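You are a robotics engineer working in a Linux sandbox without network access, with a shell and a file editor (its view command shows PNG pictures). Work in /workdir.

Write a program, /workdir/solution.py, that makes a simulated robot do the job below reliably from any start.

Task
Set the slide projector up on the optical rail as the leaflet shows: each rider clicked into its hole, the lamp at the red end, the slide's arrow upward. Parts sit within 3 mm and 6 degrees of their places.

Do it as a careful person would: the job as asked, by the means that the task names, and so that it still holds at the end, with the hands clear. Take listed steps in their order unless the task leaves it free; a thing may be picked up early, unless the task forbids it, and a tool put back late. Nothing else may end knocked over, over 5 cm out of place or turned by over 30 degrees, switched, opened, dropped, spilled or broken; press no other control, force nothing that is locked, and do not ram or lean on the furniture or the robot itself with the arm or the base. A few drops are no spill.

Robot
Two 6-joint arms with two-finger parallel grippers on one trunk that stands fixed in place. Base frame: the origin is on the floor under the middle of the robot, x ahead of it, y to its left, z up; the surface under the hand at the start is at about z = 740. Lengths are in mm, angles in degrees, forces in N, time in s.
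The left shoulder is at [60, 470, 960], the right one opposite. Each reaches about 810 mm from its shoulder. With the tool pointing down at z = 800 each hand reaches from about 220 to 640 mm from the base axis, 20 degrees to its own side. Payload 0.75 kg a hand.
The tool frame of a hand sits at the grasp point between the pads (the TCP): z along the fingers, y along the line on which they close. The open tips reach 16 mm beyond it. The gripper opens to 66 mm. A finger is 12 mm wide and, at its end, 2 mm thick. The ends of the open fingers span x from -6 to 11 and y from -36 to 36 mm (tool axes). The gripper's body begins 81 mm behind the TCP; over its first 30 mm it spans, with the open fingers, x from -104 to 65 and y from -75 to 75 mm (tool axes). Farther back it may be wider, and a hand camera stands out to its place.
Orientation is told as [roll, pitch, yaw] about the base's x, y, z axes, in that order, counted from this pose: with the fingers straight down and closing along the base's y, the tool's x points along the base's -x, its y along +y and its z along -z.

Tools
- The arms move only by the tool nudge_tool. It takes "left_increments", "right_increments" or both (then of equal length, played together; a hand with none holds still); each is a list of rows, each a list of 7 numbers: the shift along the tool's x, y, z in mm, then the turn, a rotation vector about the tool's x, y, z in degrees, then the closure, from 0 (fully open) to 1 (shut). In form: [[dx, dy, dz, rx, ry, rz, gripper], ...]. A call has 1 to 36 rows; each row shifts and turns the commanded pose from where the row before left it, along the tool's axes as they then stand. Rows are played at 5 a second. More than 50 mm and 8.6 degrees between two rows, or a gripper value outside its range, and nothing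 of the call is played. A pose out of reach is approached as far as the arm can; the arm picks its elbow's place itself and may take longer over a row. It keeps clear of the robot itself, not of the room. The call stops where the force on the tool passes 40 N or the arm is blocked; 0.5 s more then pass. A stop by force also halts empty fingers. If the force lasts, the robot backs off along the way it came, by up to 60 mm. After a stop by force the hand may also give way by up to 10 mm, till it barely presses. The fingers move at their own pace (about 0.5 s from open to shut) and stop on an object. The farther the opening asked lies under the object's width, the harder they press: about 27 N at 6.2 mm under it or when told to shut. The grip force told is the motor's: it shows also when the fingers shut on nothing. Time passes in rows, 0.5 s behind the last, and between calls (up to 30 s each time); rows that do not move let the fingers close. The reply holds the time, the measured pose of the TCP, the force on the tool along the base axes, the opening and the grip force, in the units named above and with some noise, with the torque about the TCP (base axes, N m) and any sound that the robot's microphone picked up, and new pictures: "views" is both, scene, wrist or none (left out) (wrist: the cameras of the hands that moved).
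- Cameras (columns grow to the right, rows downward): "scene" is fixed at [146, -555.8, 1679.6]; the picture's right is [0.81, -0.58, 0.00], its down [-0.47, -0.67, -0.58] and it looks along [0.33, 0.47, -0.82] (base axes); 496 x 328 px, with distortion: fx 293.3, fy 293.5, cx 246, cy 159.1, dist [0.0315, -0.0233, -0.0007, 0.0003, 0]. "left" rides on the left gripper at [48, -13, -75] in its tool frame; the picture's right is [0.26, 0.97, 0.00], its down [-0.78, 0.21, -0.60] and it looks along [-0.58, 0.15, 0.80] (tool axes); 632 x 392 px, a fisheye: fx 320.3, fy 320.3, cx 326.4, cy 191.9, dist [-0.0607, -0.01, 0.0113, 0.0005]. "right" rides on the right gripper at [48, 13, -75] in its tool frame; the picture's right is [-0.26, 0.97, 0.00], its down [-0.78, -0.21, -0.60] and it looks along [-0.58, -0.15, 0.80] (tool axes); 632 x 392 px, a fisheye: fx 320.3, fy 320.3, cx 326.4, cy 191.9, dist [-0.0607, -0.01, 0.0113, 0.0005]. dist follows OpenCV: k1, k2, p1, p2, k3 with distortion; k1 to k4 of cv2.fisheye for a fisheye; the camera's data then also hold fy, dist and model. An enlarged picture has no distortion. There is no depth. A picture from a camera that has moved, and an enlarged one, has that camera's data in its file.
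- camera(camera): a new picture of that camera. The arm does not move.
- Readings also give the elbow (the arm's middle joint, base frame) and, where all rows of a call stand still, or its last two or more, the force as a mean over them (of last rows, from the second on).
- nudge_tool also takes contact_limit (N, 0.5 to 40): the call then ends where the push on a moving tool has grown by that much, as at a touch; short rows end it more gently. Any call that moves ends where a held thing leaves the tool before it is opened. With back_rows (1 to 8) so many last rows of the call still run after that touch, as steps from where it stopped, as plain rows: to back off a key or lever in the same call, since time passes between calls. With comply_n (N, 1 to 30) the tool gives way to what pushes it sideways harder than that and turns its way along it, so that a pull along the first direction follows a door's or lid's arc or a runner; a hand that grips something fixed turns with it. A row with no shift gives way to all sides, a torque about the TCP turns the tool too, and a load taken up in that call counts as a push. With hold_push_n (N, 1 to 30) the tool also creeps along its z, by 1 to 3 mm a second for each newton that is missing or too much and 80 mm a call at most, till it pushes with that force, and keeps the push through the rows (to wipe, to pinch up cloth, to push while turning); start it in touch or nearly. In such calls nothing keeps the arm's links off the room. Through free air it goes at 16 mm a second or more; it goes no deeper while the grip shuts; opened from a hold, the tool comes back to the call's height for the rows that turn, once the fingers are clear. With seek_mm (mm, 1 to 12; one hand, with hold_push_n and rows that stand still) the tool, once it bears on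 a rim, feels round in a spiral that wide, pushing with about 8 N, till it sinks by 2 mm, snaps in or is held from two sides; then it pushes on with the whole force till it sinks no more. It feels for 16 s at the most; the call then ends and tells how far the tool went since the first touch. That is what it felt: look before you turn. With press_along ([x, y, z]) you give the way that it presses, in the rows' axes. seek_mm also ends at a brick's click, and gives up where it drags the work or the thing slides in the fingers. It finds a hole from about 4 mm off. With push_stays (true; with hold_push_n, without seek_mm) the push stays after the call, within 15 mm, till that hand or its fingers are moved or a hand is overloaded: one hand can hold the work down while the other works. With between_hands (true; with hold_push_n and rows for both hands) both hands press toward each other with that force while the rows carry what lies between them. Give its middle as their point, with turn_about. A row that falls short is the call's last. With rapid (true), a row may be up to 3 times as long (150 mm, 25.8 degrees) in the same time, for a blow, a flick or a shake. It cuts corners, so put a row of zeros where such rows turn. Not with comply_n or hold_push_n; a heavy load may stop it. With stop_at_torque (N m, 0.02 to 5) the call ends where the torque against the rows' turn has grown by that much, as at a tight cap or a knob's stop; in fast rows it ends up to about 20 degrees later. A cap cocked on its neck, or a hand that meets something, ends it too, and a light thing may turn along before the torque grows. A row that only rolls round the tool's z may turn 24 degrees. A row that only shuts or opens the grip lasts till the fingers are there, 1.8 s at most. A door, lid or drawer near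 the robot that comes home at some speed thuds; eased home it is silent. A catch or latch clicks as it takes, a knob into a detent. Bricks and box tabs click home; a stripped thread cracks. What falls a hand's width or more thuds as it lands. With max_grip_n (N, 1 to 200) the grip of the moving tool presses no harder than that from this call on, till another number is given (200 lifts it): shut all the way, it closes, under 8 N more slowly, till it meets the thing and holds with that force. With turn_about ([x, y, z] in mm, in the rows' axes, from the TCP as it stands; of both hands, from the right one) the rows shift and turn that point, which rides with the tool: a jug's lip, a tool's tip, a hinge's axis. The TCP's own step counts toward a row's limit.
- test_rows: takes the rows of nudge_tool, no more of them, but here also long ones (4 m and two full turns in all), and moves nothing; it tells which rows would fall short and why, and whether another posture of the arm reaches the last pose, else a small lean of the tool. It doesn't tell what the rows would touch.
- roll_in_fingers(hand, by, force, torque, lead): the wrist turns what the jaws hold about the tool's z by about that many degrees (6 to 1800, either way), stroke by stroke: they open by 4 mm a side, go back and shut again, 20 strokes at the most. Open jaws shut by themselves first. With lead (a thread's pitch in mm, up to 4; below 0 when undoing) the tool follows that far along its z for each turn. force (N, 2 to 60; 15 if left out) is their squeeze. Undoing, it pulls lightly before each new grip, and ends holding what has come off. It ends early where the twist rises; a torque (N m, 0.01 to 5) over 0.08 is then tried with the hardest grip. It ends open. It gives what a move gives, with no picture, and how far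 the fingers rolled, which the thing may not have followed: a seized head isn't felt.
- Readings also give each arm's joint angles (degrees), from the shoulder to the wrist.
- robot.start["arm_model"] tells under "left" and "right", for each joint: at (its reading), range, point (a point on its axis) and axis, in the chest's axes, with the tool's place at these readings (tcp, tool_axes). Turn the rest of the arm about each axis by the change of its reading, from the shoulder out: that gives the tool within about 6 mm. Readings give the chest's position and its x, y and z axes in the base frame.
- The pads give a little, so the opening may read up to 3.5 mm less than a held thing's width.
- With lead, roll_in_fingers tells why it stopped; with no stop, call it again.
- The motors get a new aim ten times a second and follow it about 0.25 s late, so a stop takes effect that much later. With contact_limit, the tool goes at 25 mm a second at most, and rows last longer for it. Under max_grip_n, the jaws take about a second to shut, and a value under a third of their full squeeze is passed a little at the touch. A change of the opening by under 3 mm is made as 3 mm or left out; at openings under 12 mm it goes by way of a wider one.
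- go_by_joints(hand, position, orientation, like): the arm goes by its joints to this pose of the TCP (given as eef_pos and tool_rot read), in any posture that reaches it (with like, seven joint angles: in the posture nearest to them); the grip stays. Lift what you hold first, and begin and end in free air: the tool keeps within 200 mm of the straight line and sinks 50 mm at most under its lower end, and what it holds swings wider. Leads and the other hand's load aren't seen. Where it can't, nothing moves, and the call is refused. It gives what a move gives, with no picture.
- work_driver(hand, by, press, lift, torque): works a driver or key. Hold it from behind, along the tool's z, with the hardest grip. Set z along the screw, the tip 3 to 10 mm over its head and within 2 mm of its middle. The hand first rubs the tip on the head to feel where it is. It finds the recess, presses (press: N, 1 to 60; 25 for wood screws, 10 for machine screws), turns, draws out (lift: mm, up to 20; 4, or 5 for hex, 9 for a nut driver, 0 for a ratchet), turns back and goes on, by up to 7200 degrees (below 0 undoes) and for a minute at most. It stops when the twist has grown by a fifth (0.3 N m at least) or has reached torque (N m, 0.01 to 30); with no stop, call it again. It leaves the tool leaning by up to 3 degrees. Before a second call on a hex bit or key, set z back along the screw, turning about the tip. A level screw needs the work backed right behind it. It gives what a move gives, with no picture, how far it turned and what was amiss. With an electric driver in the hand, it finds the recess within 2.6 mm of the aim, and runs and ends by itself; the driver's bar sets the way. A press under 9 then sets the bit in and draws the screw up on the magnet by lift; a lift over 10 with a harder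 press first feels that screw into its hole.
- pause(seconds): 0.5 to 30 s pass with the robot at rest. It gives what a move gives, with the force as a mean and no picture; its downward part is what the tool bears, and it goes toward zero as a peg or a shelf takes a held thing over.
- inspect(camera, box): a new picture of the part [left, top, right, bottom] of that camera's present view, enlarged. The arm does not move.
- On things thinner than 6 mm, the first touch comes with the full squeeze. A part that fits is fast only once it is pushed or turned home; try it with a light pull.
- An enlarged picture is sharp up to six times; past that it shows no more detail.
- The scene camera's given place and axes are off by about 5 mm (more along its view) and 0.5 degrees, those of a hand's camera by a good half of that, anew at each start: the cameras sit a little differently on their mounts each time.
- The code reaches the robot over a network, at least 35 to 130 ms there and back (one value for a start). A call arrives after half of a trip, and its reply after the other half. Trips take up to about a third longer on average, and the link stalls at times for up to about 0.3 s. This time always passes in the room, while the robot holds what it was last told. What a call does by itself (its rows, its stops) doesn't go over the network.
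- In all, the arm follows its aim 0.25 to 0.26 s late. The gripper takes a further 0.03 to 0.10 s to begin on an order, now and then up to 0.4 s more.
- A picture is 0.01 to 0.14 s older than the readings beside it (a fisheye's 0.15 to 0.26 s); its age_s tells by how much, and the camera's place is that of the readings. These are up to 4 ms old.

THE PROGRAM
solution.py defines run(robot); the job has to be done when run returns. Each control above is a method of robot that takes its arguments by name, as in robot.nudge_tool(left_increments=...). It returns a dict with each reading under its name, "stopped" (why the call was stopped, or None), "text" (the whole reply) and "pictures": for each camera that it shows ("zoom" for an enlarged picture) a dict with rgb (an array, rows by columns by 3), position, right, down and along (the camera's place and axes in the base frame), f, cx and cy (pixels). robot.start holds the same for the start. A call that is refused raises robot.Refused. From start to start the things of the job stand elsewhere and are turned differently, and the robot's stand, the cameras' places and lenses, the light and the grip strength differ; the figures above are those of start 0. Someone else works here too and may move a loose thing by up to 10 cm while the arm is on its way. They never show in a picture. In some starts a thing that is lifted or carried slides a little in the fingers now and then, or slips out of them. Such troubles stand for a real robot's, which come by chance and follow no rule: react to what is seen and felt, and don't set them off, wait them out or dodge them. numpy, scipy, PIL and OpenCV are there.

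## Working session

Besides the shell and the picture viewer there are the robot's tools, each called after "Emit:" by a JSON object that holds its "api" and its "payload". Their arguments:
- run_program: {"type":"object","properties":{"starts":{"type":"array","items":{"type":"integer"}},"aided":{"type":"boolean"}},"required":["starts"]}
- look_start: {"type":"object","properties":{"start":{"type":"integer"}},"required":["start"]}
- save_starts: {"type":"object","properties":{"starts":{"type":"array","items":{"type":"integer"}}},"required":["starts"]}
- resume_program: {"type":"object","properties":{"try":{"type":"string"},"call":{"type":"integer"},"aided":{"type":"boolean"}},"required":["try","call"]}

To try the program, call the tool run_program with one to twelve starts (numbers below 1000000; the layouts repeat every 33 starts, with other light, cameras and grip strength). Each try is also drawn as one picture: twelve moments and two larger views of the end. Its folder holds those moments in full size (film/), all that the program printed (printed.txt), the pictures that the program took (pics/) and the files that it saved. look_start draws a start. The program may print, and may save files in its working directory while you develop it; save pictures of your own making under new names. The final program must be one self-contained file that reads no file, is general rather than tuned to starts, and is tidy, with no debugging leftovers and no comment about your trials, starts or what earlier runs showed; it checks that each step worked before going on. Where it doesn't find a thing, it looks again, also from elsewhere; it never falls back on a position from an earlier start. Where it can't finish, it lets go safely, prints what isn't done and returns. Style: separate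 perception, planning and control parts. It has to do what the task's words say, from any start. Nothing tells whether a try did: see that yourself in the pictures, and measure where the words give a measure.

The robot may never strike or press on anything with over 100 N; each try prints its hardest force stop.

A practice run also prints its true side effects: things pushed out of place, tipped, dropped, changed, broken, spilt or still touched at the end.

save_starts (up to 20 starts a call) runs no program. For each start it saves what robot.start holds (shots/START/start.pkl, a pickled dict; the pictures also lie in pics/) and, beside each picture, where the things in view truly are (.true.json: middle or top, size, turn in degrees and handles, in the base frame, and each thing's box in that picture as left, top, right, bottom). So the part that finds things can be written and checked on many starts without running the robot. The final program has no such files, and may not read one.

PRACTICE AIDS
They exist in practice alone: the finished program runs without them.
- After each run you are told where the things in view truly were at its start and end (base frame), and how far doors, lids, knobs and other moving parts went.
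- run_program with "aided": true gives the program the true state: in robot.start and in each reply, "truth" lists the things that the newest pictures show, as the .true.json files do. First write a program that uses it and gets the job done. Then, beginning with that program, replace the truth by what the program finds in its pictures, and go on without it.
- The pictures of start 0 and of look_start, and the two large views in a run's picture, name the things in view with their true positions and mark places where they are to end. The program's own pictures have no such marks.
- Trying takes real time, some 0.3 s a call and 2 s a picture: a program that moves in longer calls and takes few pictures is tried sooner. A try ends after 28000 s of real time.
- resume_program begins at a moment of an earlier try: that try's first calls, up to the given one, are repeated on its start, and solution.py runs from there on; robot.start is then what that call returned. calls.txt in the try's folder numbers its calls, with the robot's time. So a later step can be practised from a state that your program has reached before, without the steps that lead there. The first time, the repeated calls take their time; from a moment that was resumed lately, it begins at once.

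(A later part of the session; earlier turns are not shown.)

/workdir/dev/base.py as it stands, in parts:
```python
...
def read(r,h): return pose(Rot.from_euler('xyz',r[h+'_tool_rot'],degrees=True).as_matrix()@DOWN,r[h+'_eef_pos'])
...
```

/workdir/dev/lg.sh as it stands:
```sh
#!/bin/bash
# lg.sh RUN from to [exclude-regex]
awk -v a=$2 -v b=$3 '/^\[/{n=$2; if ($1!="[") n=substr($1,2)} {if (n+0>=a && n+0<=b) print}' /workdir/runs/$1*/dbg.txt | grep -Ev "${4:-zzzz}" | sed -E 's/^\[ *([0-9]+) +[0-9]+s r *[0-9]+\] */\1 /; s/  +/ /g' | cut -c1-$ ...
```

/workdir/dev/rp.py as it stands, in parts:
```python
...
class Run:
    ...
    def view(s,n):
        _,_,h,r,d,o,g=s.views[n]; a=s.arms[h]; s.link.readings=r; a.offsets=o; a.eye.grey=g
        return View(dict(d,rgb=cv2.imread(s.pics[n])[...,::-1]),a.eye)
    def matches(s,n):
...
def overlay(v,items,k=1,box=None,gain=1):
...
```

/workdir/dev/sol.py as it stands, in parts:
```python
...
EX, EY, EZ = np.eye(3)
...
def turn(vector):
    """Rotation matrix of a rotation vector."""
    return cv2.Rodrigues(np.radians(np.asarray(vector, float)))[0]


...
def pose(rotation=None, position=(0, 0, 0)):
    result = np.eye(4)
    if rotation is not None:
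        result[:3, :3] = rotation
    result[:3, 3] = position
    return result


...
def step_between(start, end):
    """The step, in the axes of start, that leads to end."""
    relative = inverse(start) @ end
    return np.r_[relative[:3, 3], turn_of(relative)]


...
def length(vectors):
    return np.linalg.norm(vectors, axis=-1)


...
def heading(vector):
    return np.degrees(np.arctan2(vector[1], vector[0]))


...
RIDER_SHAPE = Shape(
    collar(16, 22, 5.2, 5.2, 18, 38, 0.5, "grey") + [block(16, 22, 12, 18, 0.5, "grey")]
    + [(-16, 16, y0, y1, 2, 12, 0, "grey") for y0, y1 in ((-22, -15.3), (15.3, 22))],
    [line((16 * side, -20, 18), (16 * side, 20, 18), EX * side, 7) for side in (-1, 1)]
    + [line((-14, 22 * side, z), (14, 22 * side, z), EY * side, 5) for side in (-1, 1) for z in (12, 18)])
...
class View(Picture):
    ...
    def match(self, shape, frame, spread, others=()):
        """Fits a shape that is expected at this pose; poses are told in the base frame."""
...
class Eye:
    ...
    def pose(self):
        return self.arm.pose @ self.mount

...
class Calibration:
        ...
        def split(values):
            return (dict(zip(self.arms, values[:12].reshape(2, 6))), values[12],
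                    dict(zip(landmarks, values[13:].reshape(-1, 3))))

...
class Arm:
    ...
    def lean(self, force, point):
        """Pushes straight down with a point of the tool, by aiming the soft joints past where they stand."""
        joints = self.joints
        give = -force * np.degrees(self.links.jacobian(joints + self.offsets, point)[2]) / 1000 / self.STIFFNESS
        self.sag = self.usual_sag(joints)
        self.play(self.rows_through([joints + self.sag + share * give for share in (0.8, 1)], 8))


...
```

```bash
cd /workdir/dev && cat > t30.py <<'EOF'
import re,glob,numpy as np,sys
np.set_printoptions(precision=1,suppress=True,linewidth=200)
vec=lambda s:np.array([float(v) for v in s.split()])
for f in sorted(glob.glob(f'../runs/{sys.argv[1]}/dbg.txt')):
    L=open(f).read().split('\n'); cur=None
    for l in L:
        m=re.search(r'plan rider .* held .*-> rider at station (\d) +(\w+) pinch (\d) slant (\S+) q \[(.*)\]',l)
        if m: cur=dict(st=m[1],arm=m[2],pinch=m[3],slant=m[4],q=vec(m[5]),leans=[],snap=None)
        if not cur: continue
        if 'offer' in l: cur['leans']=[]; cur['off']=vec(re.search(r'\[([^\]]*)\] F',l[20:])[1])
        m=re.search(r'lean (\S+) \[(.*?)\] F \[(.*?)\]',l)
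        if m and 'done' not in cur: cur['leans'].append((float(m[1]),vec(m[2]),vec(m[3])))
        if 'heard: snap' in l: cur['snap']=len(cur['leans'])
        if '  home True' in l: cur['done']=1
        if 'TRUE rider' in l:
            m=re.search(r'rid%s \[(.*?)\] t(\d+)'%cur['st'],l)
            P=np.array([e[1] for e in cur['leans']]); sh=np.array([60,470 if cur['arm']=='left' else -470]); r=P[0,:2]-sh; R=np.linalg.norm(r); r/=R
            d=P[-2]-P[0]; F=cur['leans'][-2][2]
            print(f.split('/')[2][9:],cur['st'],cur['arm'][0],'p'+cur['pinch'],'sl%3s'%cur['slant'],'R%.0f'%R,'q4 %3.0f'%cur['q'][3],'n',len(P),'snap',cur['snap'],'F %.0f/%.0f'%(cur['leans'][-2][0],F[2]),'rad %.1f tan %.1f'%(d[:2]@r,r[0]*d[1]-r[1]*d[0]),'d',d,'|', 't'+(m[2] if m else '0'), 'z%d'%round(vec(m[1])[2]) if m else '')
            cur=None
EOF
python3 t30.py '028*'
```

```text
165 1 l p1 sl  8 R522 q4  -8 n 5 snap 2 F 29/25 rad 0.1 tan 0.1 d [ 0.1  0.  -6. ] | t0 
165 2 l p1 sl  7 R577 q4  -7 n 6 snap 3 F 29/29 rad -0.4 tan -0.7 d [-0.8  0.  -7. ] | t0 
165 3 l p0 sl 15 R621 q4  10 n 5 snap 2 F 29/26 rad -0.7 tan 0.4 d [ 0.   0.8 -6.3] | t1 z1
165 4 r p1 sl  7 R453 q4  -7 n 5 snap 2 F 29/25 rad -0.1 tan -0.6 d [ 0.4 -0.5 -6. ] | t0 
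165 5 r p1 sl 15 R386 q4 -22 n 5 snap 2 F 29/25 rad -0.2 tan -0.1 d [-0.1 -0.2 -5.5] | t1 z0
172 2 l p0 sl 15 R621 q4  10 n 5 snap 2 F 29/28 rad -0.6 tan 1.1 d [ 0.6  1.1 -6.6] | t0 
172 3 l p0 sl 23 R663 q4  15 n 7 snap 4 F 30/29 rad 0.6 tan 0.9 d [ 1.1  0.  -5.7] | t2 z1
172 4 r p1 sl  7 R461 q4  -6 n 5 snap 2 F 29/25 rad -0.0 tan -0.5 d [ 0.3 -0.4 -6.4] | t0 
172 5 r p0 sl 16 R404 q4 -14 n 5 snap 2 F 29/29 rad -0.1 tan -0.3 d [ 0.1 -0.3 -7. ] | t0 
177 1 l p1 sl  7 R522 q4  -7 n 5 snap 2 F 29/26 rad 0.2 tan -0.2 d [ 0.  -0.3 -6. ] | t0 
177 2 l p0 sl 15 R578 q4  11 n 5 snap 2 F 29/26 rad -0.2 tan 0.1 d [ 0.   0.2 -5.4] | t1 z0
177 3 r p0 sl 15 R495 q4  15 n 5 snap 2 F 29/25 rad -0.1 tan -0.3 d [ 0.2 -0.3 -5.5] | t2 z0
177 4 r p1 sl  8 R446 q4  -9 n 6 snap 3 F 29/22 rad 0.0 tan 0.1 d [-0.1  0.1 -6.4] | t1 z0
177 5 r p0 sl 23 R377 q4  41 n 6 snap 3 F 29/24 rad -0.2 tan -0.3 d [ 0.  -0.4 -6. ] | t1 z0
190 1 l p1 sl  5 R480 q4  -5 n 5 snap 2 F 29/23 rad 0.1 tan 0.1 d [ 0.1  0.  -6.5] | t0 
190 2 l p0 sl 15 R529 q4  14 n 7 snap 4 F 29/26 rad -0.8 tan 1.3 d [ 0.5  1.4 -6.8] | t2 z1
190 3 l p0 sl 15 R569 q4  10 n 7 snap None F 34/30 rad -1.6 tan 1.4 d [ 0.3  2.1 -5.7] | t4 z1
190 4 r p1 sl  8 R516 q4  -8 n 5 snap 2 F 29/25 rad -0.0 tan -0.1 d [ 0.1 -0.1 -6.1] | t1 z0
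190 5 r p1 sl 15 R440 q4  10 n 5 snap 2 F 29/27 rad 0.4 tan -0.4 d [ 0.6  0.  -6.1] | t0 
191 1 l p1 sl 15 R487 q4 -18 n 5 snap 2 F 29/24 rad -0.4 tan 0.2 d [-0.1  0.4 -5.6] | t1 z0
191 2 l p1 sl  8 R540 q4  -8 n 5 snap 2 F 29/29 rad 0.2 tan 0.4 d [ 0.4  0.1 -6. ] | t0 
191 3 l p0 sl  8 R585 q4   5 n 5 snap 2 F 29/28 rad 0.1 tan 0.3 d [ 0.3  0.1 -5.9] | t0 
191 4 r p1 sl  8 R521 q4  -7 n 5 snap 2 F 29/25 rad 0.0 tan 0.0 d [ 0.   0.  -6.2] | t0 
191 5 r p0 sl 15 R458 q4  19 n 6 snap 3 F 29/25 rad -0.3 tan -0.2 d [-0.1 -0.4 -6.3] | t1 z0
192 1 l p1 sl 15 R524 q4 -17 n 5 snap 2 F 29/26 rad 0.1 tan 0.0 d [ 0.1 -0.1 -5.8] | t1 z0
192 2 l p1 sl  7 R574 q4  -6 n 5 snap 2 F 33/29 rad 0.3 tan 0.1 d [ 0.3 -0.2 -5.8] | t0 
192 3 l p0 sl 15 R617 q4  11 n 5 snap 2 F 29/27 rad 0.1 tan 0.7 d [ 0.7  0.3 -5.6] | t1 z0
192 4 r p1 sl  7 R493 q4  -8 n 5 snap 2 F 29/23 rad -0.0 tan -0.1 d [ 0.1 -0.1 -6.1] | t0 
192 5 r p1 sl 16 R426 q4 -21 n 5 snap 2 F 29/24 rad -0.2 tan -0.2 d [ 0.  -0.3 -5.5] | t0 
193 1 l p1 sl 15 R492 q4 -17 n 5 snap 2 F 29/24 rad 0.6 tan -0.6 d [-0.1 -0.8 -6.1] | t1 z0
193 2 l p1 sl  8 R546 q4  -8 n 5 snap 2 F 29/24 rad 0.5 tan -0.2 d [ 0.1 -0.5 -5.9] | t0 
193 3 l p0 sl  8 R591 q4   5 n 6 snap 3 F 29/23 rad 1.5 tan -0.5 d [ 0.3 -1.6 -6.6] | t0 
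193 4 r p1 sl  9 R468 q4 -10 n 5 snap 2 F 29/22 rad -0.0 tan -0.3 d [ 0.2 -0.2 -5.5] | t1 z0
193 5 r p1 sl -9 R396 q4   6 n 5 snap 2 F 29/30 rad 0.1 tan -0.2 d [ 0.2 -0.1 -6.4] | t0 
194 1 l p1 sl 14 R562 q4 -14 n 6 snap 3 F 33/31 rad 0.9 tan -0.1 d [ 0.5 -0.8 -5.8] | t2 z0
194 2 l p0 sl 15 R616 q4   9 n 6 snap 3 F 30/27 rad 0.0 tan 0.4 d [ 0.4  0.2 -5.5] | t2 z1
194 3 r p0 sl 23 R498 q4  29 n 5 snap 2 F 29/26 rad -0.2 tan -0.5 d [ 0.2 -0.5 -6.4] | t0 
194 4 r p1 sl  7 R454 q4  -7 n 6 snap 3 F 29/20 rad -0.2 tan 0.1 d [-0.2 -0.1 -6.4] | t0 
194 5 r p1 sl-14 R395 q4   7 n 6 snap 3 F 29/25 rad 1.0 tan -1.2 d [ 1.5 -0.5 -7.5] | t0 
195 1 l p1 sl  9 R516 q4   6 n 5 snap 2 F 29/24 rad 0.1 tan 0.4 d [ 0.3  0.2 -5.1] | t1 z0
195 2 l p1 sl  8 R565 q4  -8 n 5 snap 2 F 29/25 rad -0.3 tan -0.0 d [-0.2  0.2 -5.8] | t0 
195 3 l p0 sl-15 R606 q4  12 n 5 snap 2 F 29/24 rad -0.6 tan 0.7 d [ 0.2  0.9 -5.2] | t2 z1
195 4 r p1 sl  7 R527 q4  -6 n 5 snap 2 F 29/27 rad 0.1 tan 0.1 d [ 0.   0.1 -6.4] | t0 
195 5 r p0 sl 23 R460 q4 -16 n 5 snap 2 F 29/26 rad -0.1 tan 0.2 d [-0.2  0.1 -5.8] | t1 z0
196 1 l p1 sl 15 R551 q4 -15 n 5 snap 2 F 29/25 rad 0.1 tan 0.3 d [ 0.3  0.1 -5.6] | t0 
196 2 l p0 sl 16 R601 q4  12 n 5 snap 2 F 29/27 rad -0.3 tan 1.2 d [ 0.7  1.  -6.2] | t0 
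196 3 l p0 sl 22 R643 q4  17 n 5 snap 2 F 29/23 rad -1.1 tan 1.9 d [ 0.9  2.  -6.7] | t1 z0
196 4 r p1 sl  9 R521 q4   6 n 5 snap 2 F 29/26 rad -0.3 tan -0.4 d [ 0.1 -0.5 -6.4] | t0 
196 5 r p1 sl 15 R461 q4 -16 n 5 snap 2 F 29/23 rad -0.7 tan 0.1 d [-0.6 -0.3 -6.3] | t1 z0
197 1 l p1 sl 15 R528 q4 -17 n 5 snap 2 F 29/26 rad -0.1 tan -0.1 d [-0.1  0.  -5.5] | t1 z1
197 2 l p0 sl 16 R581 q4  12 n 5 snap 2 F 29/28 rad 0.2 tan 0.1 d [ 0.2 -0.1 -5.6] | t1 z0
197 3 l p0 sl 22 R625 q4  16 n 5 snap 2 F 29/30 rad -0.1 tan 0.3 d [ 0.2  0.2 -4.7] | t1 z0
197 4 r p0 sl  7 R484 q4  -5 n 5 snap 2 F 29/23 rad 0.1 tan 0.2 d [-0.1  0.2 -5.4] | t2 z1
197 5 r p1 sl 14 R421 q4 -17 n 6 snap 3 F 33/27 rad 0.0 tan -0.1 d [ 0.1 -0.1 -6.1] | t1 z0
221 1 l p1 sl 15 R511 q4 -16 n 4 snap 1 F 22/19 rad 0.0 tan 0.3 d [ 0.2  0.2 -4.4] | t1 z0
221 2 l p1 sl  7 R558 q4  -7 n 5 snap 2 F 29/30 rad 0.0 tan 0.8 d [ 0.6  0.5 -6.4] | t0 
221 3 l p0 sl -8 R599 q4   5 n 5 snap 2 F 29/29 rad -1.0 tan 1.1 d [ 0.2  1.5 -6.5] | t0 
221 4 r p1 sl  7 R554 q4   6 n 5 snap 2 F 29/29 rad 0.1 tan -0.1 d [ 0.2  0.  -5.3] | t0 
221 5 r p1 sl 15 R488 q4 -16 n 5 snap 2 F 29/24 rad -0.1 tan 0.1 d [-0.1  0.  -6.3] | t0 
```

```bash
cd /workdir/dev && cat rp.py replay.py
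```

```text
"""replay of hook logs"""
from replay import *
class Run:
    def __init__(s,pat):
        s.d=glob.glob(f'/workdir/runs/{pat}*')[0]; s.start,s.log=pickle.load(open(s.d+'/log.pkl','rb'))
        s.link=Link(Fake(s.start)); s.arms={h:Arm(s.link,h) for h in('left','right')}
        s.views={e[1]:e for e in s.log if e[0]=='view'}
        pics=[f for f in sorted(glob.glob(s.d+'/pics/*.png'),key=lambda f:int(f.split('/')[-1].split('_')[0])) if not f.split('/')[-1].startswith('000')]
        s.pics=dict(zip(s.views,pics))
    def view(s,n):
        _,_,h,r,d,o,g=s.views[n]; a=s.arms[h]; s.link.readings=r; a.offsets=o; a.eye.grey=g
        return View(dict(d,rgb=cv2.imread(s.pics[n])[...,::-1]),a.eye)
    def matches(s,n):
        R=[]
        for e in s.log:
            if e[0]=='match' and e[1]==n:
                if isinstance(e[2],str): sh=next(k.shape for k in KINDS.values() if k.name==e[2])
                else: sh=Shape([]); sh.low,sh.high,sh.edges=e[2][0],e[2][1],e[2][2].astype(float)
                O=[]
                for l,h,g in e[5]: o=Shape([]); o.low,o.high=l,h; O.append((o,g))
                R.append(types.SimpleNamespace(shape=sh,frame=e[3],spread=e[4],others=O,fit=e[6],support=e[7],name=e[2] if isinstance(e[2],str) else 'assembly'))
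        return R
def overlay(v,items,k=1,box=None,gain=1):
    im=np.clip(v.rgb[...,::-1]*float(gain),0,255).astype(np.uint8); o=np.zeros(2)
    if box: im=im[box[1]:box[3],box[0]:box[2]]; o=np.array(box[:2])
    im=cv2.resize(im,None,fx=k,fy=k,interpolation=cv2.INTER_CUBIC); B=inverse(v.camera)
    for j,(sh,F,O) in enumerate(items):
        _,px,n,sp=visible_edges(v,sh,B@F,[(a,B@b) for a,b in O]); c=[(0,255,0),(0,0,255),(255,0,255),(0,255,255)][j%4]
        for p,t in zip(px-o,n[:,::-1]*[-1,1]*np.maximum(sp[:,None]*.15,.5)):
            a,b=((p-t+.5)*k-.5)*16,((p+t+.5)*k-.5)*16; cv2.line(im,tuple(map(int,a)),tuple(map(int,b)),c,1,cv2.LINE_AA,4)
    return im
np.set_printoptions(precision=2,suppress=True,linewidth=200)
from viz import *
import types,time
class Fake:
    Refused=KeyError
    def __init__(s,S): s.start=S
STARTS=[34,35,36,45,46,50,56,58,63]
def load(path,keep=lambda tag:True):
    if isinstance(path,int): path=f'/workdir/runs/021_start{path}/log.pkl'
    S,L=pickle.load(open(path,'rb')); link=Link(Fake(S)); arms={h:Arm(link,h) for h in('left','right')}; eyes={h:a.eye for h,a in arms.items()}; V=[]
    for h,r,d,tag in L:
        if not keep(tag): continue
        link.readings=r; d['rgb']=cv2.imdecode(d['rgb'],1); V.append(View(d,eyes[h])); V[-1].tag=tag
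    return list(arms.values()),V
def dr(v,items,**k): B=inverse(v.camera); return np.ascontiguousarray(draw(v,[(s,B@T) for s,T in items],**k)[::-1,::-1])
def loadc(s,keep=lambda t:isinstance(t,str)):
    arms,V=load(s,keep); o,table,rail=pickle.load(open('/workdir/dev/cal21.pkl','rb'))[s]
    for a,x in zip(arms,o): a.offsets=x
    return arms,V,table,rail
def gimg(m): return np.repeat(np.clip(255*np.asarray(m,float),0,255).astype(np.uint8)[::-1,::-1,None],3,2)
KINDS={'lamp':LAMP,'holder':HOLDER,'screen':SCREEN,'filter':FILTER,'blue':CONDENSER,'slide':SLIDE,'red':OBJECTIVE,'rider':RIDER,'rail':RAIL}
def kind_of(t): return next((k for n,k in KINDS.items() if n in t['name']),None)
def loadg(s,keep=lambda t:isinstance(t,str)):
    arms,V,table,rail=loadc(s,keep)
    for e in {v.eye for v in V}: e.grey=table_colour([v for v in V if v.eye is e and v.tag=='lookout'],table)
    return arms,V,table,rail
def scene_of(path):
    g,rail,frames,cal=pickle.load(open(path,'rb')); sc=Scene(); sc.ground=Ground.__new__(Ground); sc.ground.__dict__.update(g); sc.place_rail(rail)
    for p,f in zip(sc.parts,frames): p.frame,p.lost=f,f is None
    return sc
def some_arms():
    link=Link(Fake(start(0))); return [Arm(link,'left'),Arm(link,'right')]
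def hs(h,F): T=F@h.grasp; return '%s%d/%.0f'%(h.arm.name[0],(h.part.kind.pinches+[h.pinch]).index(h.pinch),-np.sign(T[2,0])*angle_between(T[:3,2],-EZ))
```

```bash
cd /workdir/dev && sed -i "s/if not f.split('\/')\[-1\].startswith('000')\]/if not f.split('\/')[-1].startswith('000') and 'scene' not in f]/" rp.py && cat > t31.py <<'EOF'
from rp import *
import re
ims=[]
for d in sorted(glob.glob(f'../runs/{sys.argv[1]}')):
    R=Run(d.split('/')[2]); L=open(d+'/dbg.txt').read().split('\n')
    for i,l in enumerate(L):
        m=re.match(r'\[ *(\d+).*SEATED rider at station (\d)',l)
        if not m: continue
        n=int(m[1]); t=re.search(r'rid%s \[(.*?)\] t(\d+)'%m[2],L[i+1]); v=R.view(n); A=R.matches(n)[0]
        O=[(A.shape,A.fit)]
        f=v.match(RIDER_SHAPE,A.fit,[1,1,2,2,2,2],O); s=step_between(A.fit,f.frame)
        lev=pose(turn(EZ*heading(A.fit[:3,0])),A.fit[:3,3]); s2=step_between(lev,f.frame)
        sd=np.sqrt(np.diag(np.linalg.inv(f.information+1e-3*np.eye(6))))
        print(d[-3:],m[2],'true t'+(t[2] if t else '0'),'rel',s[3:5],'%.1f'%length(s[3:5]),'abs',s2[3:5],'%.1f'%length(s2[3:5]),'z %.1f'%s[2],'sd',sd[3:5],'sup %.2f'%f.support)
        if t and int(t[2])>=2: ims.append(cv2.resize(overlay(v,[(RIDER_SHAPE,f.frame,O)]),(480,480)))
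ims=ims[:6]
cv2.imwrite('../tmp/a.png',np.vstack([np.hstack(ims[:3]),np.hstack(ims[3:6])]))
EOF
python3 t31.py '028*'
```

```text
165 1 true t0 rel [ 0.04 -0.45] 0.4 abs [ 0.17 -0.47] 0.5 z 0.4 sd [0.18 0.32] sup 0.90
165 2 true t0 rel [ 0.13 -0.16] 0.2 abs [ 0.13 -0.36] 0.4 z -0.3 sd [0.17 0.31] sup 0.96
165 3 true t1 rel [ 1.12 -1.15] 1.6 abs [ 1.09 -1.58] 1.9 z 0.3 sd [0.29 0.21] sup 0.93
165 4 true t0 rel [-0.55  0.35] 0.7 abs [-0.41  0.34] 0.5 z 0.1 sd [0.18 0.32] sup 0.89
165 5 true t1 rel [-0.3   0.24] 0.4 abs [-0.3   0.29] 0.4 z 0.1 sd [0.19 0.34] sup 0.87
172 2 true t0 rel [ 0.18 -0.49] 0.5 abs [ 0.19 -0.13] 0.2 z -0.3 sd [0.32 0.23] sup 0.89
172 3 true t2 rel [ 1.14 -2.42] 2.7 abs [ 1.04 -2.24] 2.5 z 0.8 sd [0.42 0.25] sup 0.93
172 4 true t0 rel [0.08 0.57] 0.6 abs [-0.05  0.35] 0.4 z -0.4 sd [0.18 0.32] sup 0.93
172 5 true t0 rel [-0.15 -0.13] 0.2 abs [-0.34 -0.2 ] 0.4 z 0.2 sd [0.29 0.22] sup 0.95
177 1 true t0 rel [ 0.18 -0.68] 0.7 abs [ 0.15 -0.71] 0.7 z 0.2 sd [0.18 0.32] sup 0.81
177 2 true t1 rel [0.26 0.62] 0.7 abs [0.27 0.68] 0.7 z -0.2 sd [0.32 0.22] sup 0.89
177 3 true t2 rel [ 0.28 -1.43] 1.5 abs [ 0.23 -1.54] 1.6 z 0.1 sd [0.32 0.23] sup 0.85
177 4 true t1 rel [-0.16 -0.08] 0.2 abs [-0.52 -0.36] 0.6 z -0.3 sd [0.19 0.35] sup 0.86
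177 5 true t1 rel [ 0.37 -0.37] 0.5 abs [ 0.31 -0.85] 0.9 z -0.3 sd [0.3  0.22] sup 0.88
190 1 true t0 rel [-0.03 -0.6 ] 0.6 abs [-0.26 -0.66] 0.7 z 0.3 sd [0.18 0.33] sup 0.91
190 2 true t2 rel [ 0.75 -2.08] 2.2 abs [ 0.61 -2.24] 2.3 z 0.3 sd [0.31 0.22] sup 0.92
190 3 true t4 rel [ 1.46 -4.13] 4.4 abs [ 1.46 -4.21] 4.5 z 0.6 sd [0.32 0.22] sup 0.93
190 3 true t3 rel [ 2.33 -0.28] 2.3 abs [ 2.61 -1.34] 2.9 z -0.2 sd [0.2  0.34] sup 0.93
190 3 true t3 rel [ 2.1  -0.34] 2.1 abs [ 2.39 -1.37] 2.8 z -0.2 sd [0.2  0.37] sup 0.89
190 3 true t3 rel [ 1.99 -0.39] 2.0 abs [ 2.19 -1.37] 2.6 z -0.3 sd [0.2  0.35] sup 0.92
190 4 true t1 rel [0.92 0.86] 1.3 abs [1.03 0.5 ] 1.1 z -0.0 sd [0.19 0.34] sup 0.86
190 5 true t0 rel [ 0.3  -0.23] 0.4 abs [ 0.29 -0.1 ] 0.3 z 0.5 sd [0.19 0.32] sup 0.88
191 1 true t1 rel [-0.53 -0.32] 0.6 abs [-0.47 -0.33] 0.6 z 0.6 sd [0.2  0.35] sup 0.84
191 2 true t0 rel [ 0.36 -0.33] 0.5 abs [-0.03 -0.3 ] 0.3 z -0.4 sd [0.19 0.34] sup 0.88
191 3 true t0 rel [ 0.29 -0.25] 0.4 abs [ 0.27 -0.09] 0.3 z -0.0 sd [0.3  0.22] sup 0.93
191 4 true t0 rel [-0.   -0.21] 0.2 abs [ 0.17 -0.29] 0.3 z 0.1 sd [0.18 0.33] sup 0.88
191 5 true t1 rel [-0.77 -0.37] 0.9 abs [-0.68 -0.68] 1.0 z 0.1 sd [0.29 0.21] sup 0.96
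192 1 true t1 rel [ 0.75 -0.14] 0.8 abs [ 0.72 -0.13] 0.7 z 0.7 sd [0.2  0.32] sup 0.81
192 2 true t0 rel [-0.01 -0.08] 0.1 abs [-0.07 -0.04] 0.1 z -0.2 sd [0.19 0.33] sup 0.89
192 3 true t1 rel [ 0.76 -0.31] 0.8 abs [ 0.65 -0.23] 0.7 z 0.2 sd [0.31 0.22] sup 0.86
192 4 true t0 rel [-0.03  0.39] 0.4 abs [-0.11  0.39] 0.4 z 0.3 sd [0.18 0.33] sup 0.91
192 5 true t0 rel [0.21 0.09] 0.2 abs [0.16 0.16] 0.2 z 0.3 sd [0.18 0.36] sup 0.89
193 1 true t1 rel [ 0.12 -1.78] 1.8 abs [ 0.14 -1.9 ] 1.9 z 0.5 sd [0.2  0.34] sup 0.85
193 2 true t0 rel [0.24 0.14] 0.3 abs [ 0.17 -0.62] 0.6 z -0.7 sd [0.19 0.33] sup 0.85
193 3 true t0 rel [ 0.2  -0.43] 0.5 abs [ 0.3  -0.78] 0.8 z -0.2 sd [0.32 0.22] sup 0.90
193 4 true t1 rel [ 0.22 -0.3 ] 0.4 abs [ 0.74 -0.71] 1.0 z 0.3 sd [0.19 0.33] sup 0.95
193 5 true t0 rel [ 0.25 -0.44] 0.5 abs [ 0.53 -0.44] 0.7 z -0.1 sd [0.98 1.75] sup 0.96
194 1 true t2 rel [ 0.11 -1.67] 1.7 abs [ 0.32 -1.71] 1.7 z 1.1 sd [0.2  0.33] sup 0.88
194 2 true t2 rel [ 0.86 -2.69] 2.8 abs [ 0.91 -2.44] 2.6 z 0.1 sd [0.31 0.22] sup 0.92
194 3 true t0 rel [-0.15  1.03] 1.0 abs [0.15 0.15] 0.2 z -2.0 sd [0.33 0.24] sup 0.95
194 4 true t0 rel [0.27 0.46] 0.5 abs [0.43 0.53] 0.7 z 0.2 sd [0.19 0.34] sup 0.89
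194 5 true t0 rel [ 0.12 -0.44] 0.5 abs [ 0.14 -0.4 ] 0.4 z 0.5 sd [1.57 1.71] sup 0.98
195 1 true t1 rel [0.03 0.46] 0.5 abs [-0.28  0.52] 0.6 z 0.8 sd [0.19 0.32] sup 0.91
195 2 true t0 rel [-0.04 -0.3 ] 0.3 abs [-0.05  0.02] 0.1 z -0.2 sd [0.18 0.33] sup 0.90
195 3 true t2 rel [-0.24  0.81] 0.8 abs [-0.35  0.94] 1.0 z 0.4 sd [1.34 1.94] sup 0.96
195 4 true t0 rel [ 0.6  -0.02] 0.6 abs [0.17 0.28] 0.3 z -0.4 sd [0.19 0.35] sup 0.84
195 5 true t1 rel [-0.33  0.06] 0.3 abs [-0.35  0.03] 0.4 z 0.2 sd [0.31 0.22] sup 0.91
196 1 true t0 rel [ 0.22 -0.18] 0.3 abs [0.53 0.01] 0.5 z 0.5 sd [0.2  0.33] sup 0.87
196 2 true t0 rel [ 0.47 -0.43] 0.6 abs [ 0.54 -0.09] 0.5 z -0.4 sd [0.31 0.22] sup 0.92
196 3 true t1 rel [ 0.51 -0.48] 0.7 abs [ 0.88 -0.2 ] 0.9 z -0.0 sd [0.32 0.24] sup 0.93
196 4 true t0 rel [ 0.16 -0.22] 0.3 abs [0.33 0.24] 0.4 z -0.5 sd [0.19 0.34] sup 0.83
196 5 true t1 rel [-0.02 -0.31] 0.3 abs [-0.05 -0.36] 0.4 z 0.3 sd [0.19 0.37] sup 0.81
197 1 true t1 rel [ 0.99 -1.21] 1.6 abs [ 0.81 -1.16] 1.4 z 0.9 sd [0.2  0.34] sup 0.81
197 2 true t1 rel [ 0.85 -1.08] 1.4 abs [ 0.6  -0.94] 1.1 z 0.2 sd [0.3  0.22] sup 0.89
197 3 true t1 rel [ 0.7  -0.45] 0.8 abs [ 0.57 -0.21] 0.6 z -0.2 sd [0.32 0.24] sup 0.91
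197 4 true t2 rel [0.81 1.89] 2.1 abs [0.89 2.04] 2.2 z 0.6 sd [0.27 0.2 ] sup 0.94
197 5 true t1 rel [0.24 1.31] 1.3 abs [0.16 1.37] 1.4 z 0.5 sd [0.19 0.36] sup 0.87
221 1 true t1 rel [ 0.55 -0.61] 0.8 abs [ 0.7  -0.43] 0.8 z 0.7 sd [0.19 0.33] sup 0.85
221 2 true t0 rel [0.06 0.12] 0.1 abs [0.17 0.1 ] 0.2 z -0.4 sd [0.18 0.32] sup 0.90
221 3 true t0 rel [0.35 0.32] 0.5 abs [ 0.42 -0.15] 0.4 z -0.8 sd [1.39 1.54] sup 0.95
221 4 true t0 rel [0.54 0.12] 0.6 abs [ 0.61 -0.3 ] 0.7 z -0.1 sd [0.19 0.33] sup 0.90
221 5 true t0 rel [0.42 0.45] 0.6 abs [0.39 0.55] 0.7 z 0.4 sd [0.19 0.35] sup 0.91
```

View /workdir/tmp/a.png

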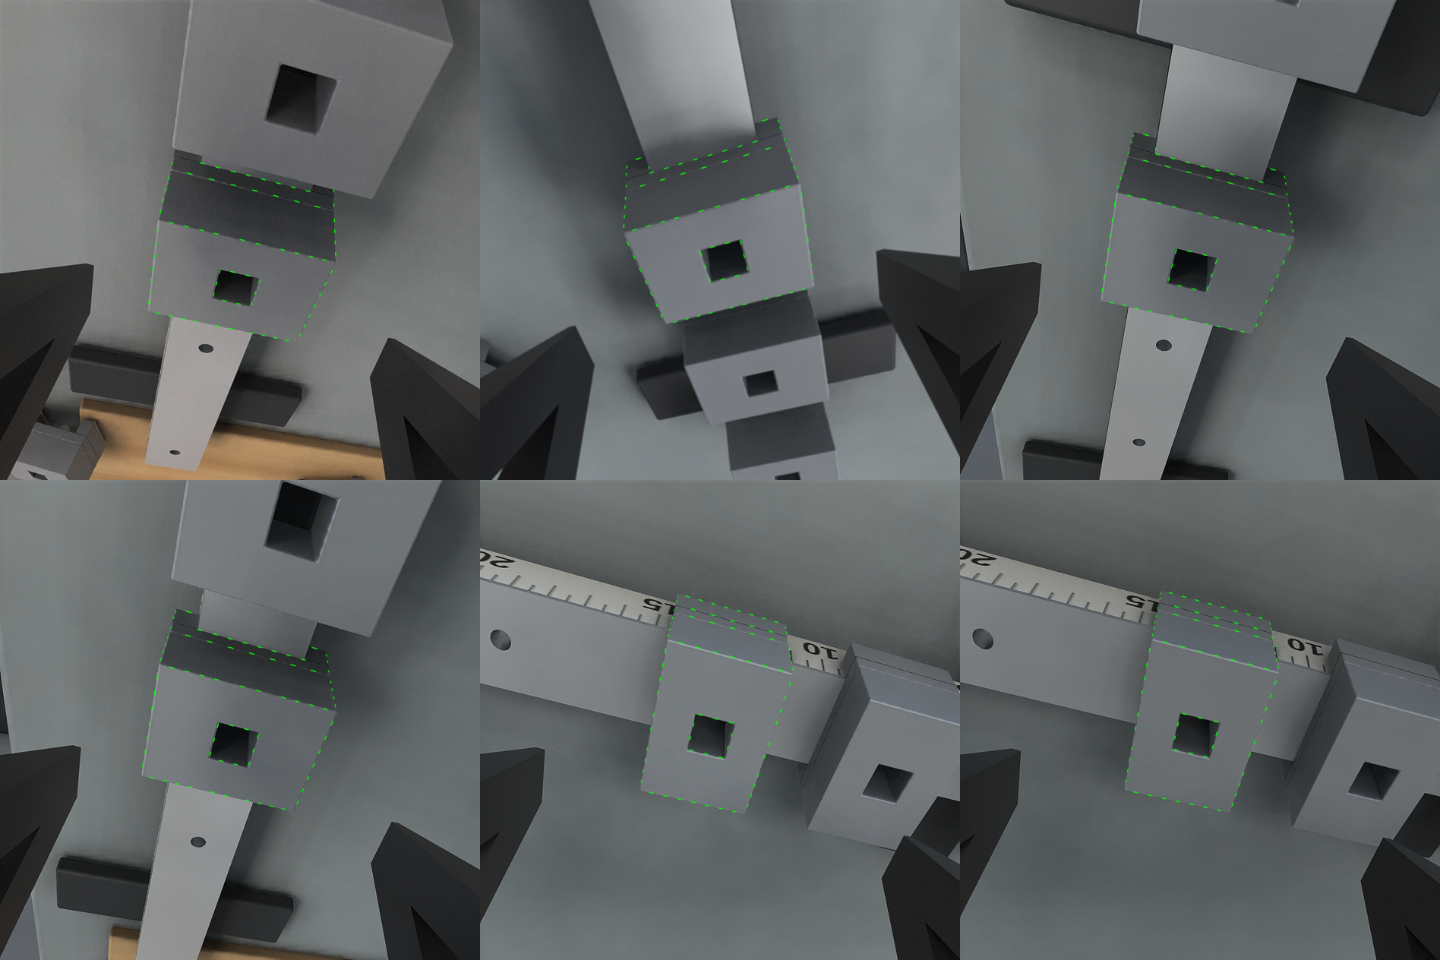

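```bash
cd /workdir/dev && W=260 ./lg.sh 028_start177 744 775 'fingers|TRUE' | head -50; echo; W=220 ./lg.sh 028_start172 98 122 'TRUE' | head -40; sed -n '757,761p' ../runs/028_start177/calls.txt | cut -c1-300; ls ../runs/028_start172/pics | grep scene | head -3
```

```text
744 plan red lens [ 532. -385.6 772.3] 0.2 right pinch 1 slant 8 q [ 13 38 84 -9 60 111] -> red lens at station 4 right pinch 1 slant 8 q [ 50 28 87 -5 71 142]
745 travel [-2.4 -5.4 -0. ] 0.9 slack [0.13, 0.75, 0.52]
746 match #746 red lens sup 0.79 n 64 col 0.63 [-0.8 7.7 2.2 -0. 0.4 0.1]
747 travel [-2. -1.6 0.5] 0.5 slack [0.13, 0.75, 0.52]
748 inch z818.3 [ 0.6 0.6 -1.1] F [-6.1 -1.5 0.9]
749 inch z805.4 [-1.7 1.2 -0.4] F [1.7 0.5 2.2]
750 inch z796.5 [-1.1 -0.8 -1.6] F [1.2 0.9 2.3]
751 inch z791.6 [2.3 0.1 0.5] F [-6.9 -2.2 0.6]
752 inch z791.6 [ 0.2 -0.8 0.9] F [ 7. 1.2 -2.2]
753 gripped 48.8 pad [ 0.8 0.2 42.9]
754 inch z758.5 [-1. 0.5 -2.4] F [ 7.8 1.7 -1.9]
755 inch z767.2 [-1.3 -0.4 0.1] F [ 0.2 -0.7 -3.9]
756 inch z775.9 [-0.9 -1.1 -3. ] F [ 1.2 0.7 -3.4]
757 match #757 red lens sup 0.82 n 68 col 0.74 [ 0.3 0.1 -0.1 -0.4 -0.1 0. ]
757 plan red lens [ 538.7 -386.4 797.8] held 0.1 right pinch 1 slant 8 q [ 13 37 80 -8 66 109] -> red lens at station 4 right pinch 1 slant 8 q [ 50 28 87 -5 72 143]
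758 heard: thud
758 STOP stopped in row 17 (right hand): the held thing left the tool; the commanded pose is now th ('right', [50.6, 23.2, 0.0, 80.9, -7.0, 82.3, 145.1], [359.3, -143.6, 941.8], [-0.4, -0.4, 0.2])
759 heard: thud, thud
759 TROUBLE the right arm fell short of its aim: stopped in row 17 (right hand): the held thing left the tool; the commanded pose is now the measured one
762 travel [ 1.1 -0.3 -4.2] 0.3 slack [0.15, 0.75, 0.4]
763 travel [-0.4 -1.5 -0.3] 0.5 slack [0.15, 0.75, 0.4]
765 travel [-0.5 -1.3 -0.6] 0.3 slack [0.15, 0.75, 0.4]
766 recognise #766 red lens 0.26 [ 335.3 -125. 764.7] tilt 0
766 recognise #766 red lens 0.22 [ 357.6 -100.8 776.6] tilt 79
766 recognise #766 red lens 0.22 [ 330.9 -136.7 831.7] tilt 11
766 match #766 red lens sup 0.58 n 78 col 0.03 [ 8.7 -6. -2.3 -0. -3.3 -0.1]
767 travel [ 0.1 -0.2 -1.1] 0.6 slack [0.15, 0.75, 0.4]
768 recognise #768 red lens 0.34 [338.8 -93.6 764.5] tilt 0
768 recognise #768 red lens 0.23 [357.1 -97.8 787.8] tilt 5
768 recognise #768 red lens 0.24 [ 352. -130.4 827.3] tilt 5
768 match #768 red lens sup 0.81 n 16 col 0.03 [-3. 4.1 2. 7.5 0.1 -1.2]
769 travel [ 0.2 -0.3 -2.3] 0.2 slack [0.15, 0.75, 0.4]
771 travel [-0. -1. 0.6] 0.2 slack [0.15, 0.75, 0.4]
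773 travel [1.5 1.6 1. ] 0.2 slack [0.15, 0.75, 0.4]
774 recognise #774 red lens 0.21 [ 362.6 -259.4 772.6] tilt 2
774 recognise #774 red lens 0.27 [ 351.8 -276.8 795.5] tilt 26
774 recognise #774 red lens 0.19 [ 354.5 -259.8 819.1] tilt 79
775 travel [ 0.6 -2.4 -1. ] 0.5 slack [0.15, 0.75, 0.4]

98 travel [-0.5 -0.2 -0.6] 0.2 slack [0.12, 0.83, 0.47]
99 match #99 assembly sup 0.88 n 221 [-1.5 1.2 -0.1 -0.3 -0. 8.2]
99 match #99 assembly sup 0.88 n 221 [-1.4 1.4 -0.2 -0.4 0. 0.2]
99 match #99 assembly sup 0.88 n 221 [-1.2 1.6 -0.2 -0.4 0.1 -7.8]
99 match #99 rail sup 0.88 n 221 col 0.30 [ 0. -0. 0. -0. -0. -0.]
99 railplan [ 403.3 -117.2 -88.9] berth None
99 plan rider [325. 273.2 768.8] 0.1 left pinch 1 slant 15 q [ 44 22 120 -18 47 134] -> rider at station 1 left pinch 1 slant 15 q [ 57 48 66 -15 59 65]
99 plan rider [419.9 163.6 768.4] 0.1 left pinch 1 slant 15 q [ 37 32 101 16 36 -51] -> rider at station 1 left pinch 1 slant 15 q [ 57 48 66 -15 59 65]
99 plan rider [352.8 70.3 759.6] 0.1 left pinch 1 slant 15 q [ 53 35 96 5 34 -14] -> rider at station 1 left pinch 1 slant 15 q [ 57 48 66 -15 59 65]
100 travel [ 0. -0.2 0.2] 0.4 slack [0.12, 0.83, 0.47]
101 travel [-2.5 0.2 -1.5] 0.6 slack [0.1, 0.8, 0.42]
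102 fingers 48 -> 48.1
103 travel [-1.8 1.2 -1.8] 0.6 slack [0.1, 0.8, 0.42]
104 match #104 rider sup 0.89 n 76 col 0.72 [ 0.6 -0.7 0.1 -0.1 -0.2 -0.1]
105 travel [-0.6 1.3 -1.2] 0.5 slack [0.1, 0.8, 0.42]
106 inch z791.9 [-0.3 0.5 -0.9] F [-2.6 5.1 0.4]
107 inch z779.3 [ 0. 0.3 -0. ] F [-3.4 5.1 1.9]
108 inch z770.6 [-0.2 0.1 -0.4] F [-2.8 4.3 2. ]
109 inch z765.8 [ 0.7 -0.3 1.4] F [-3.5 4.2 2.3]
110 fingers 0 -> 31.1
110 gripped 31.1 pad [ 0.5 -0.6 27.4]
111 inch z748.4 [ 0.6 -1.8 -0.6] F [-0.4 0.2 -3.3]
112 inch z757.0 [-0.3 0.4 0.1] F [ 4.9 -6.5 -3. ]
113 inch z765.7 [ 1.2 -0.9 0.7] F [-0.2 -0.3 -4.5]
114 match #114 rider sup 0.89 n 65 col 0.72 [ 0.8 -0.6 -0.1 0.4 -0. -0.1]
114 plan rider [357. 67. 786.3] held 0.1 left pinch 1 slant 13 q [ 53 33 93 4 41 -14] -> rider at station 1 left pinch 1 slant 15 q [ 58 48 65 -15 59 66]
115 travel [-0.5 -0.7 1. ] 0.3 slack [0.11, 0.81, 0.47]
116 heard: thud
116 fingers 42 -> 42.0
117 fingers 0 -> 0.0
118 INJECT ('rider', 0.9) [397.1 19.4 845.3] ([-36.0, 549.0, 19.0], 180) ([418.0, 162.0, 768.0], 0) ([324.0, 272.0, 768.0], 0) ([331.0, -304.0, 763.0], 14) ([518.0, -328.0, 768.0], 0)
118 TROUBLE injected drop
120 fingers 8 -> 8.0
121 travel [ 0.2 -1.1 0. ] 0.2 slack [0.11, 0.81, 0.47]
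122 travel [-0.8 -0.7 0.7] 0.4 slack [0.11, 0.81, 0.47]
757 950.5 s inspect
758 955.6 s nudge_tool
759 956.4 s go_by_joints
760 957.7 s nudge_tool
761 958.9 s nudge_tool
000_scene.json
000_scene.png
142_scene.json
```

```bash
cd /workdir && grep -h -B3 "STOP.*held thing" runs/02[2-8]*/dbg.txt | grep "plan\|STOP\|inch" | cut -c1-250 | sed 's/  */ /g' | sed 's/the commanded pose is now the//' | head -60; grep -c "held thing left" runs/02[2-8]*/printed.txt | grep -v ":0"
```

```text
[ 257 361s r 448] inch z774.3 [0.2 0.6 1.6] F [ 4.7 3. -4. ]
[ 258 361s r 449] plan rider [ 513.5 -288.4 796.5] held 0.3 right pinch 1 slant 23 q [ 31 41 80 -24 67 111] -> rider at station 5 right pinch 1 slant 22 q [ 32 33 98 13 69 -154]
[ 259 364s r 452] STOP stopped in row 9 (right hand): the held thing left the tool;  ('right', [29.0, 35.1, 0.0, 81.0, -15.9, 75.0, 74.9], [484.2, -295.4, 850.0], [-2.9, -0.6, 0.0])
[ 159 253s r 340] inch z756.3 [ 3.6 -1.7 0.2] F [-1.1 0.3 -4.2]
[ 160 254s r 341] inch z765.0 [ 0.5 -0.6 0.5] F [ 3.6 -1.6 -4.4]
[ 161 256s r 342] STOP stopped in row 2 (left hand): the held thing left the tool;  ('left', [22.7, 13.1, 0.0, 127.9, 20.8, 43.5, -113.6], [323.8, 306.5, 812.4], [2.6, -1.1, -1.0])
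[ 208 303s r 376] inch z780.9 [ 1.6 -0. 0.9] F [ 0.3 -0.6 -4.9]
[ 209 303s r 379] plan rider [379.4 181.6 781.9] held 5.9 left pinch 0 slant 29 q [ 30 28 111 46 39 -102] -> [508. 24. 755.6] HALT left pinch 0 slant 30 q [ 40 65 42 28 56 -63]
[ 210 307s r 382] STOP stopped in row 7 (left hand): the held thing left the tool;  ('left', [34.1, 34.0, 0.0, 91.1, 37.3, 45.8, -90.3], [435.2, 111.4, 829.9], [-2.1, 0.8, 0.2])
[ 138 246s r 308] inch z774.9 [ 1.4 -0.8 0.6] F [ 0.2 -0.5 -4.4]
[ 139 246s r 310] plan rider [487.9 271. 795.3] held 0.0 left pinch 1 slant 13 q [ 25 28 101 2 38 -6] -> rider at station 1 left pinch 1 slant 15 q [ 48 37 88 -16 46 60]
[ 140 248s r 312] STOP stopped in row 6 (left hand): the held thing left the tool;  ('left', [31.8, 27.2, 0.0, 96.5, -4.6, 47.2, 10.7], [466.8, 231.3, 835.9], [-0.7, 0.1, -0.3])
[ 296 432s r 511] inch z757.4 [-0.4 0.8 -0.6] F [-1.3 -1.6 -2.8]
[ 297 433s r 512] inch z766.0 [-0.6 0.8 -0.5] F [ 7. 3.6 -3. ]
[ 298 434s r 512] STOP stopped in row 1 (right hand): the held thing left the tool;  ('right', [25.5, 43.6, 0.0, 73.1, 4.5, 49.2, -19.2], [566.5, -214.8, 808.5], [2.1, 0.4, 0.5])
[ 436 593s r 707] inch z777.4 [ -0.9 -0.6 -10.4] F [ 0.9 -1.2 -3.9]
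[ 437 596s r 709] STOP stopped in row 3 (left hand): the held thing left the tool;  ('left', [22.6, 63.1, 0.0, 46.6, -55.3, 43.1, 71.0], [738.6, 309.2, 819.4], [-4.4, 2.4, 0.9])
[ 375 499s r 600] plan lamp [525.2 182.6 792.5] held 5.7 left pinch 4 slant 35 q [ 43 55 55 -35 80 93] -> [504. 46. 765.7] HALT left pinch 4 slant 29 q [ 41 63 42 26 58 -60]
[ 376 504s r 604] STOP stopped in row 6 (left hand): the held thing left the tool;  ('left', [42.6, 51.9, 0.0, 49.3, -25.4, 84.0, 68.3], [524.4, 158.8, 859.8], [-0.1, 0.4, 0.7])
[ 757 950s r1149] plan red lens [ 538.7 -386.4 797.8] held 0.1 right pinch 1 slant 8 q [ 13 37 80 -8 66 109] -> red lens at station 4 right pinch 1 slant 8 q [ 50 28 87 -5 72 143]
[ 758 956s r1154] STOP stopped in row 17 (right hand): the held thing left the tool; the commanded pose is now th ('right', [50.6, 23.2, 0.0, 80.9, -7.0, 82.3, 145.1], [359.3, -143.6, 941.8], [-0.4, -0.4, 0.2])
[ 365 483s r 572] inch z765.7 [1.9 1. 0.9] F [ 0. -1.4 -5.5]
[ 366 483s r 574] plan rider [ 316.6 -357.8 786.8] held 0.0 right pinch 0 slant 17 q [ 33 14 129 -17 49 135] -> rider at station 5 right pinch 0 slant 16 q [ 38 30 101 -15 60 136]
[ 367 486s r 576] STOP stopped in row 6 (right hand): the held thing left the tool;  ('right', [36.7, 17.7, 0.0, 112.5, -16.4, 59.4, 133.9], [368.1, -301.1, 842.3], [0.9, 0.9, 1.2])
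runs/022_start5/printed.txt:2
runs/023_start112/printed.txt:3
runs/026_start132/printed.txt:1
runs/026_start135/printed.txt:1
runs/027_start149/printed.txt:1
runs/027_start188/printed.txt:3
runs/028_start177/printed.txt:2
runs/028_start194/printed.txt:1
```

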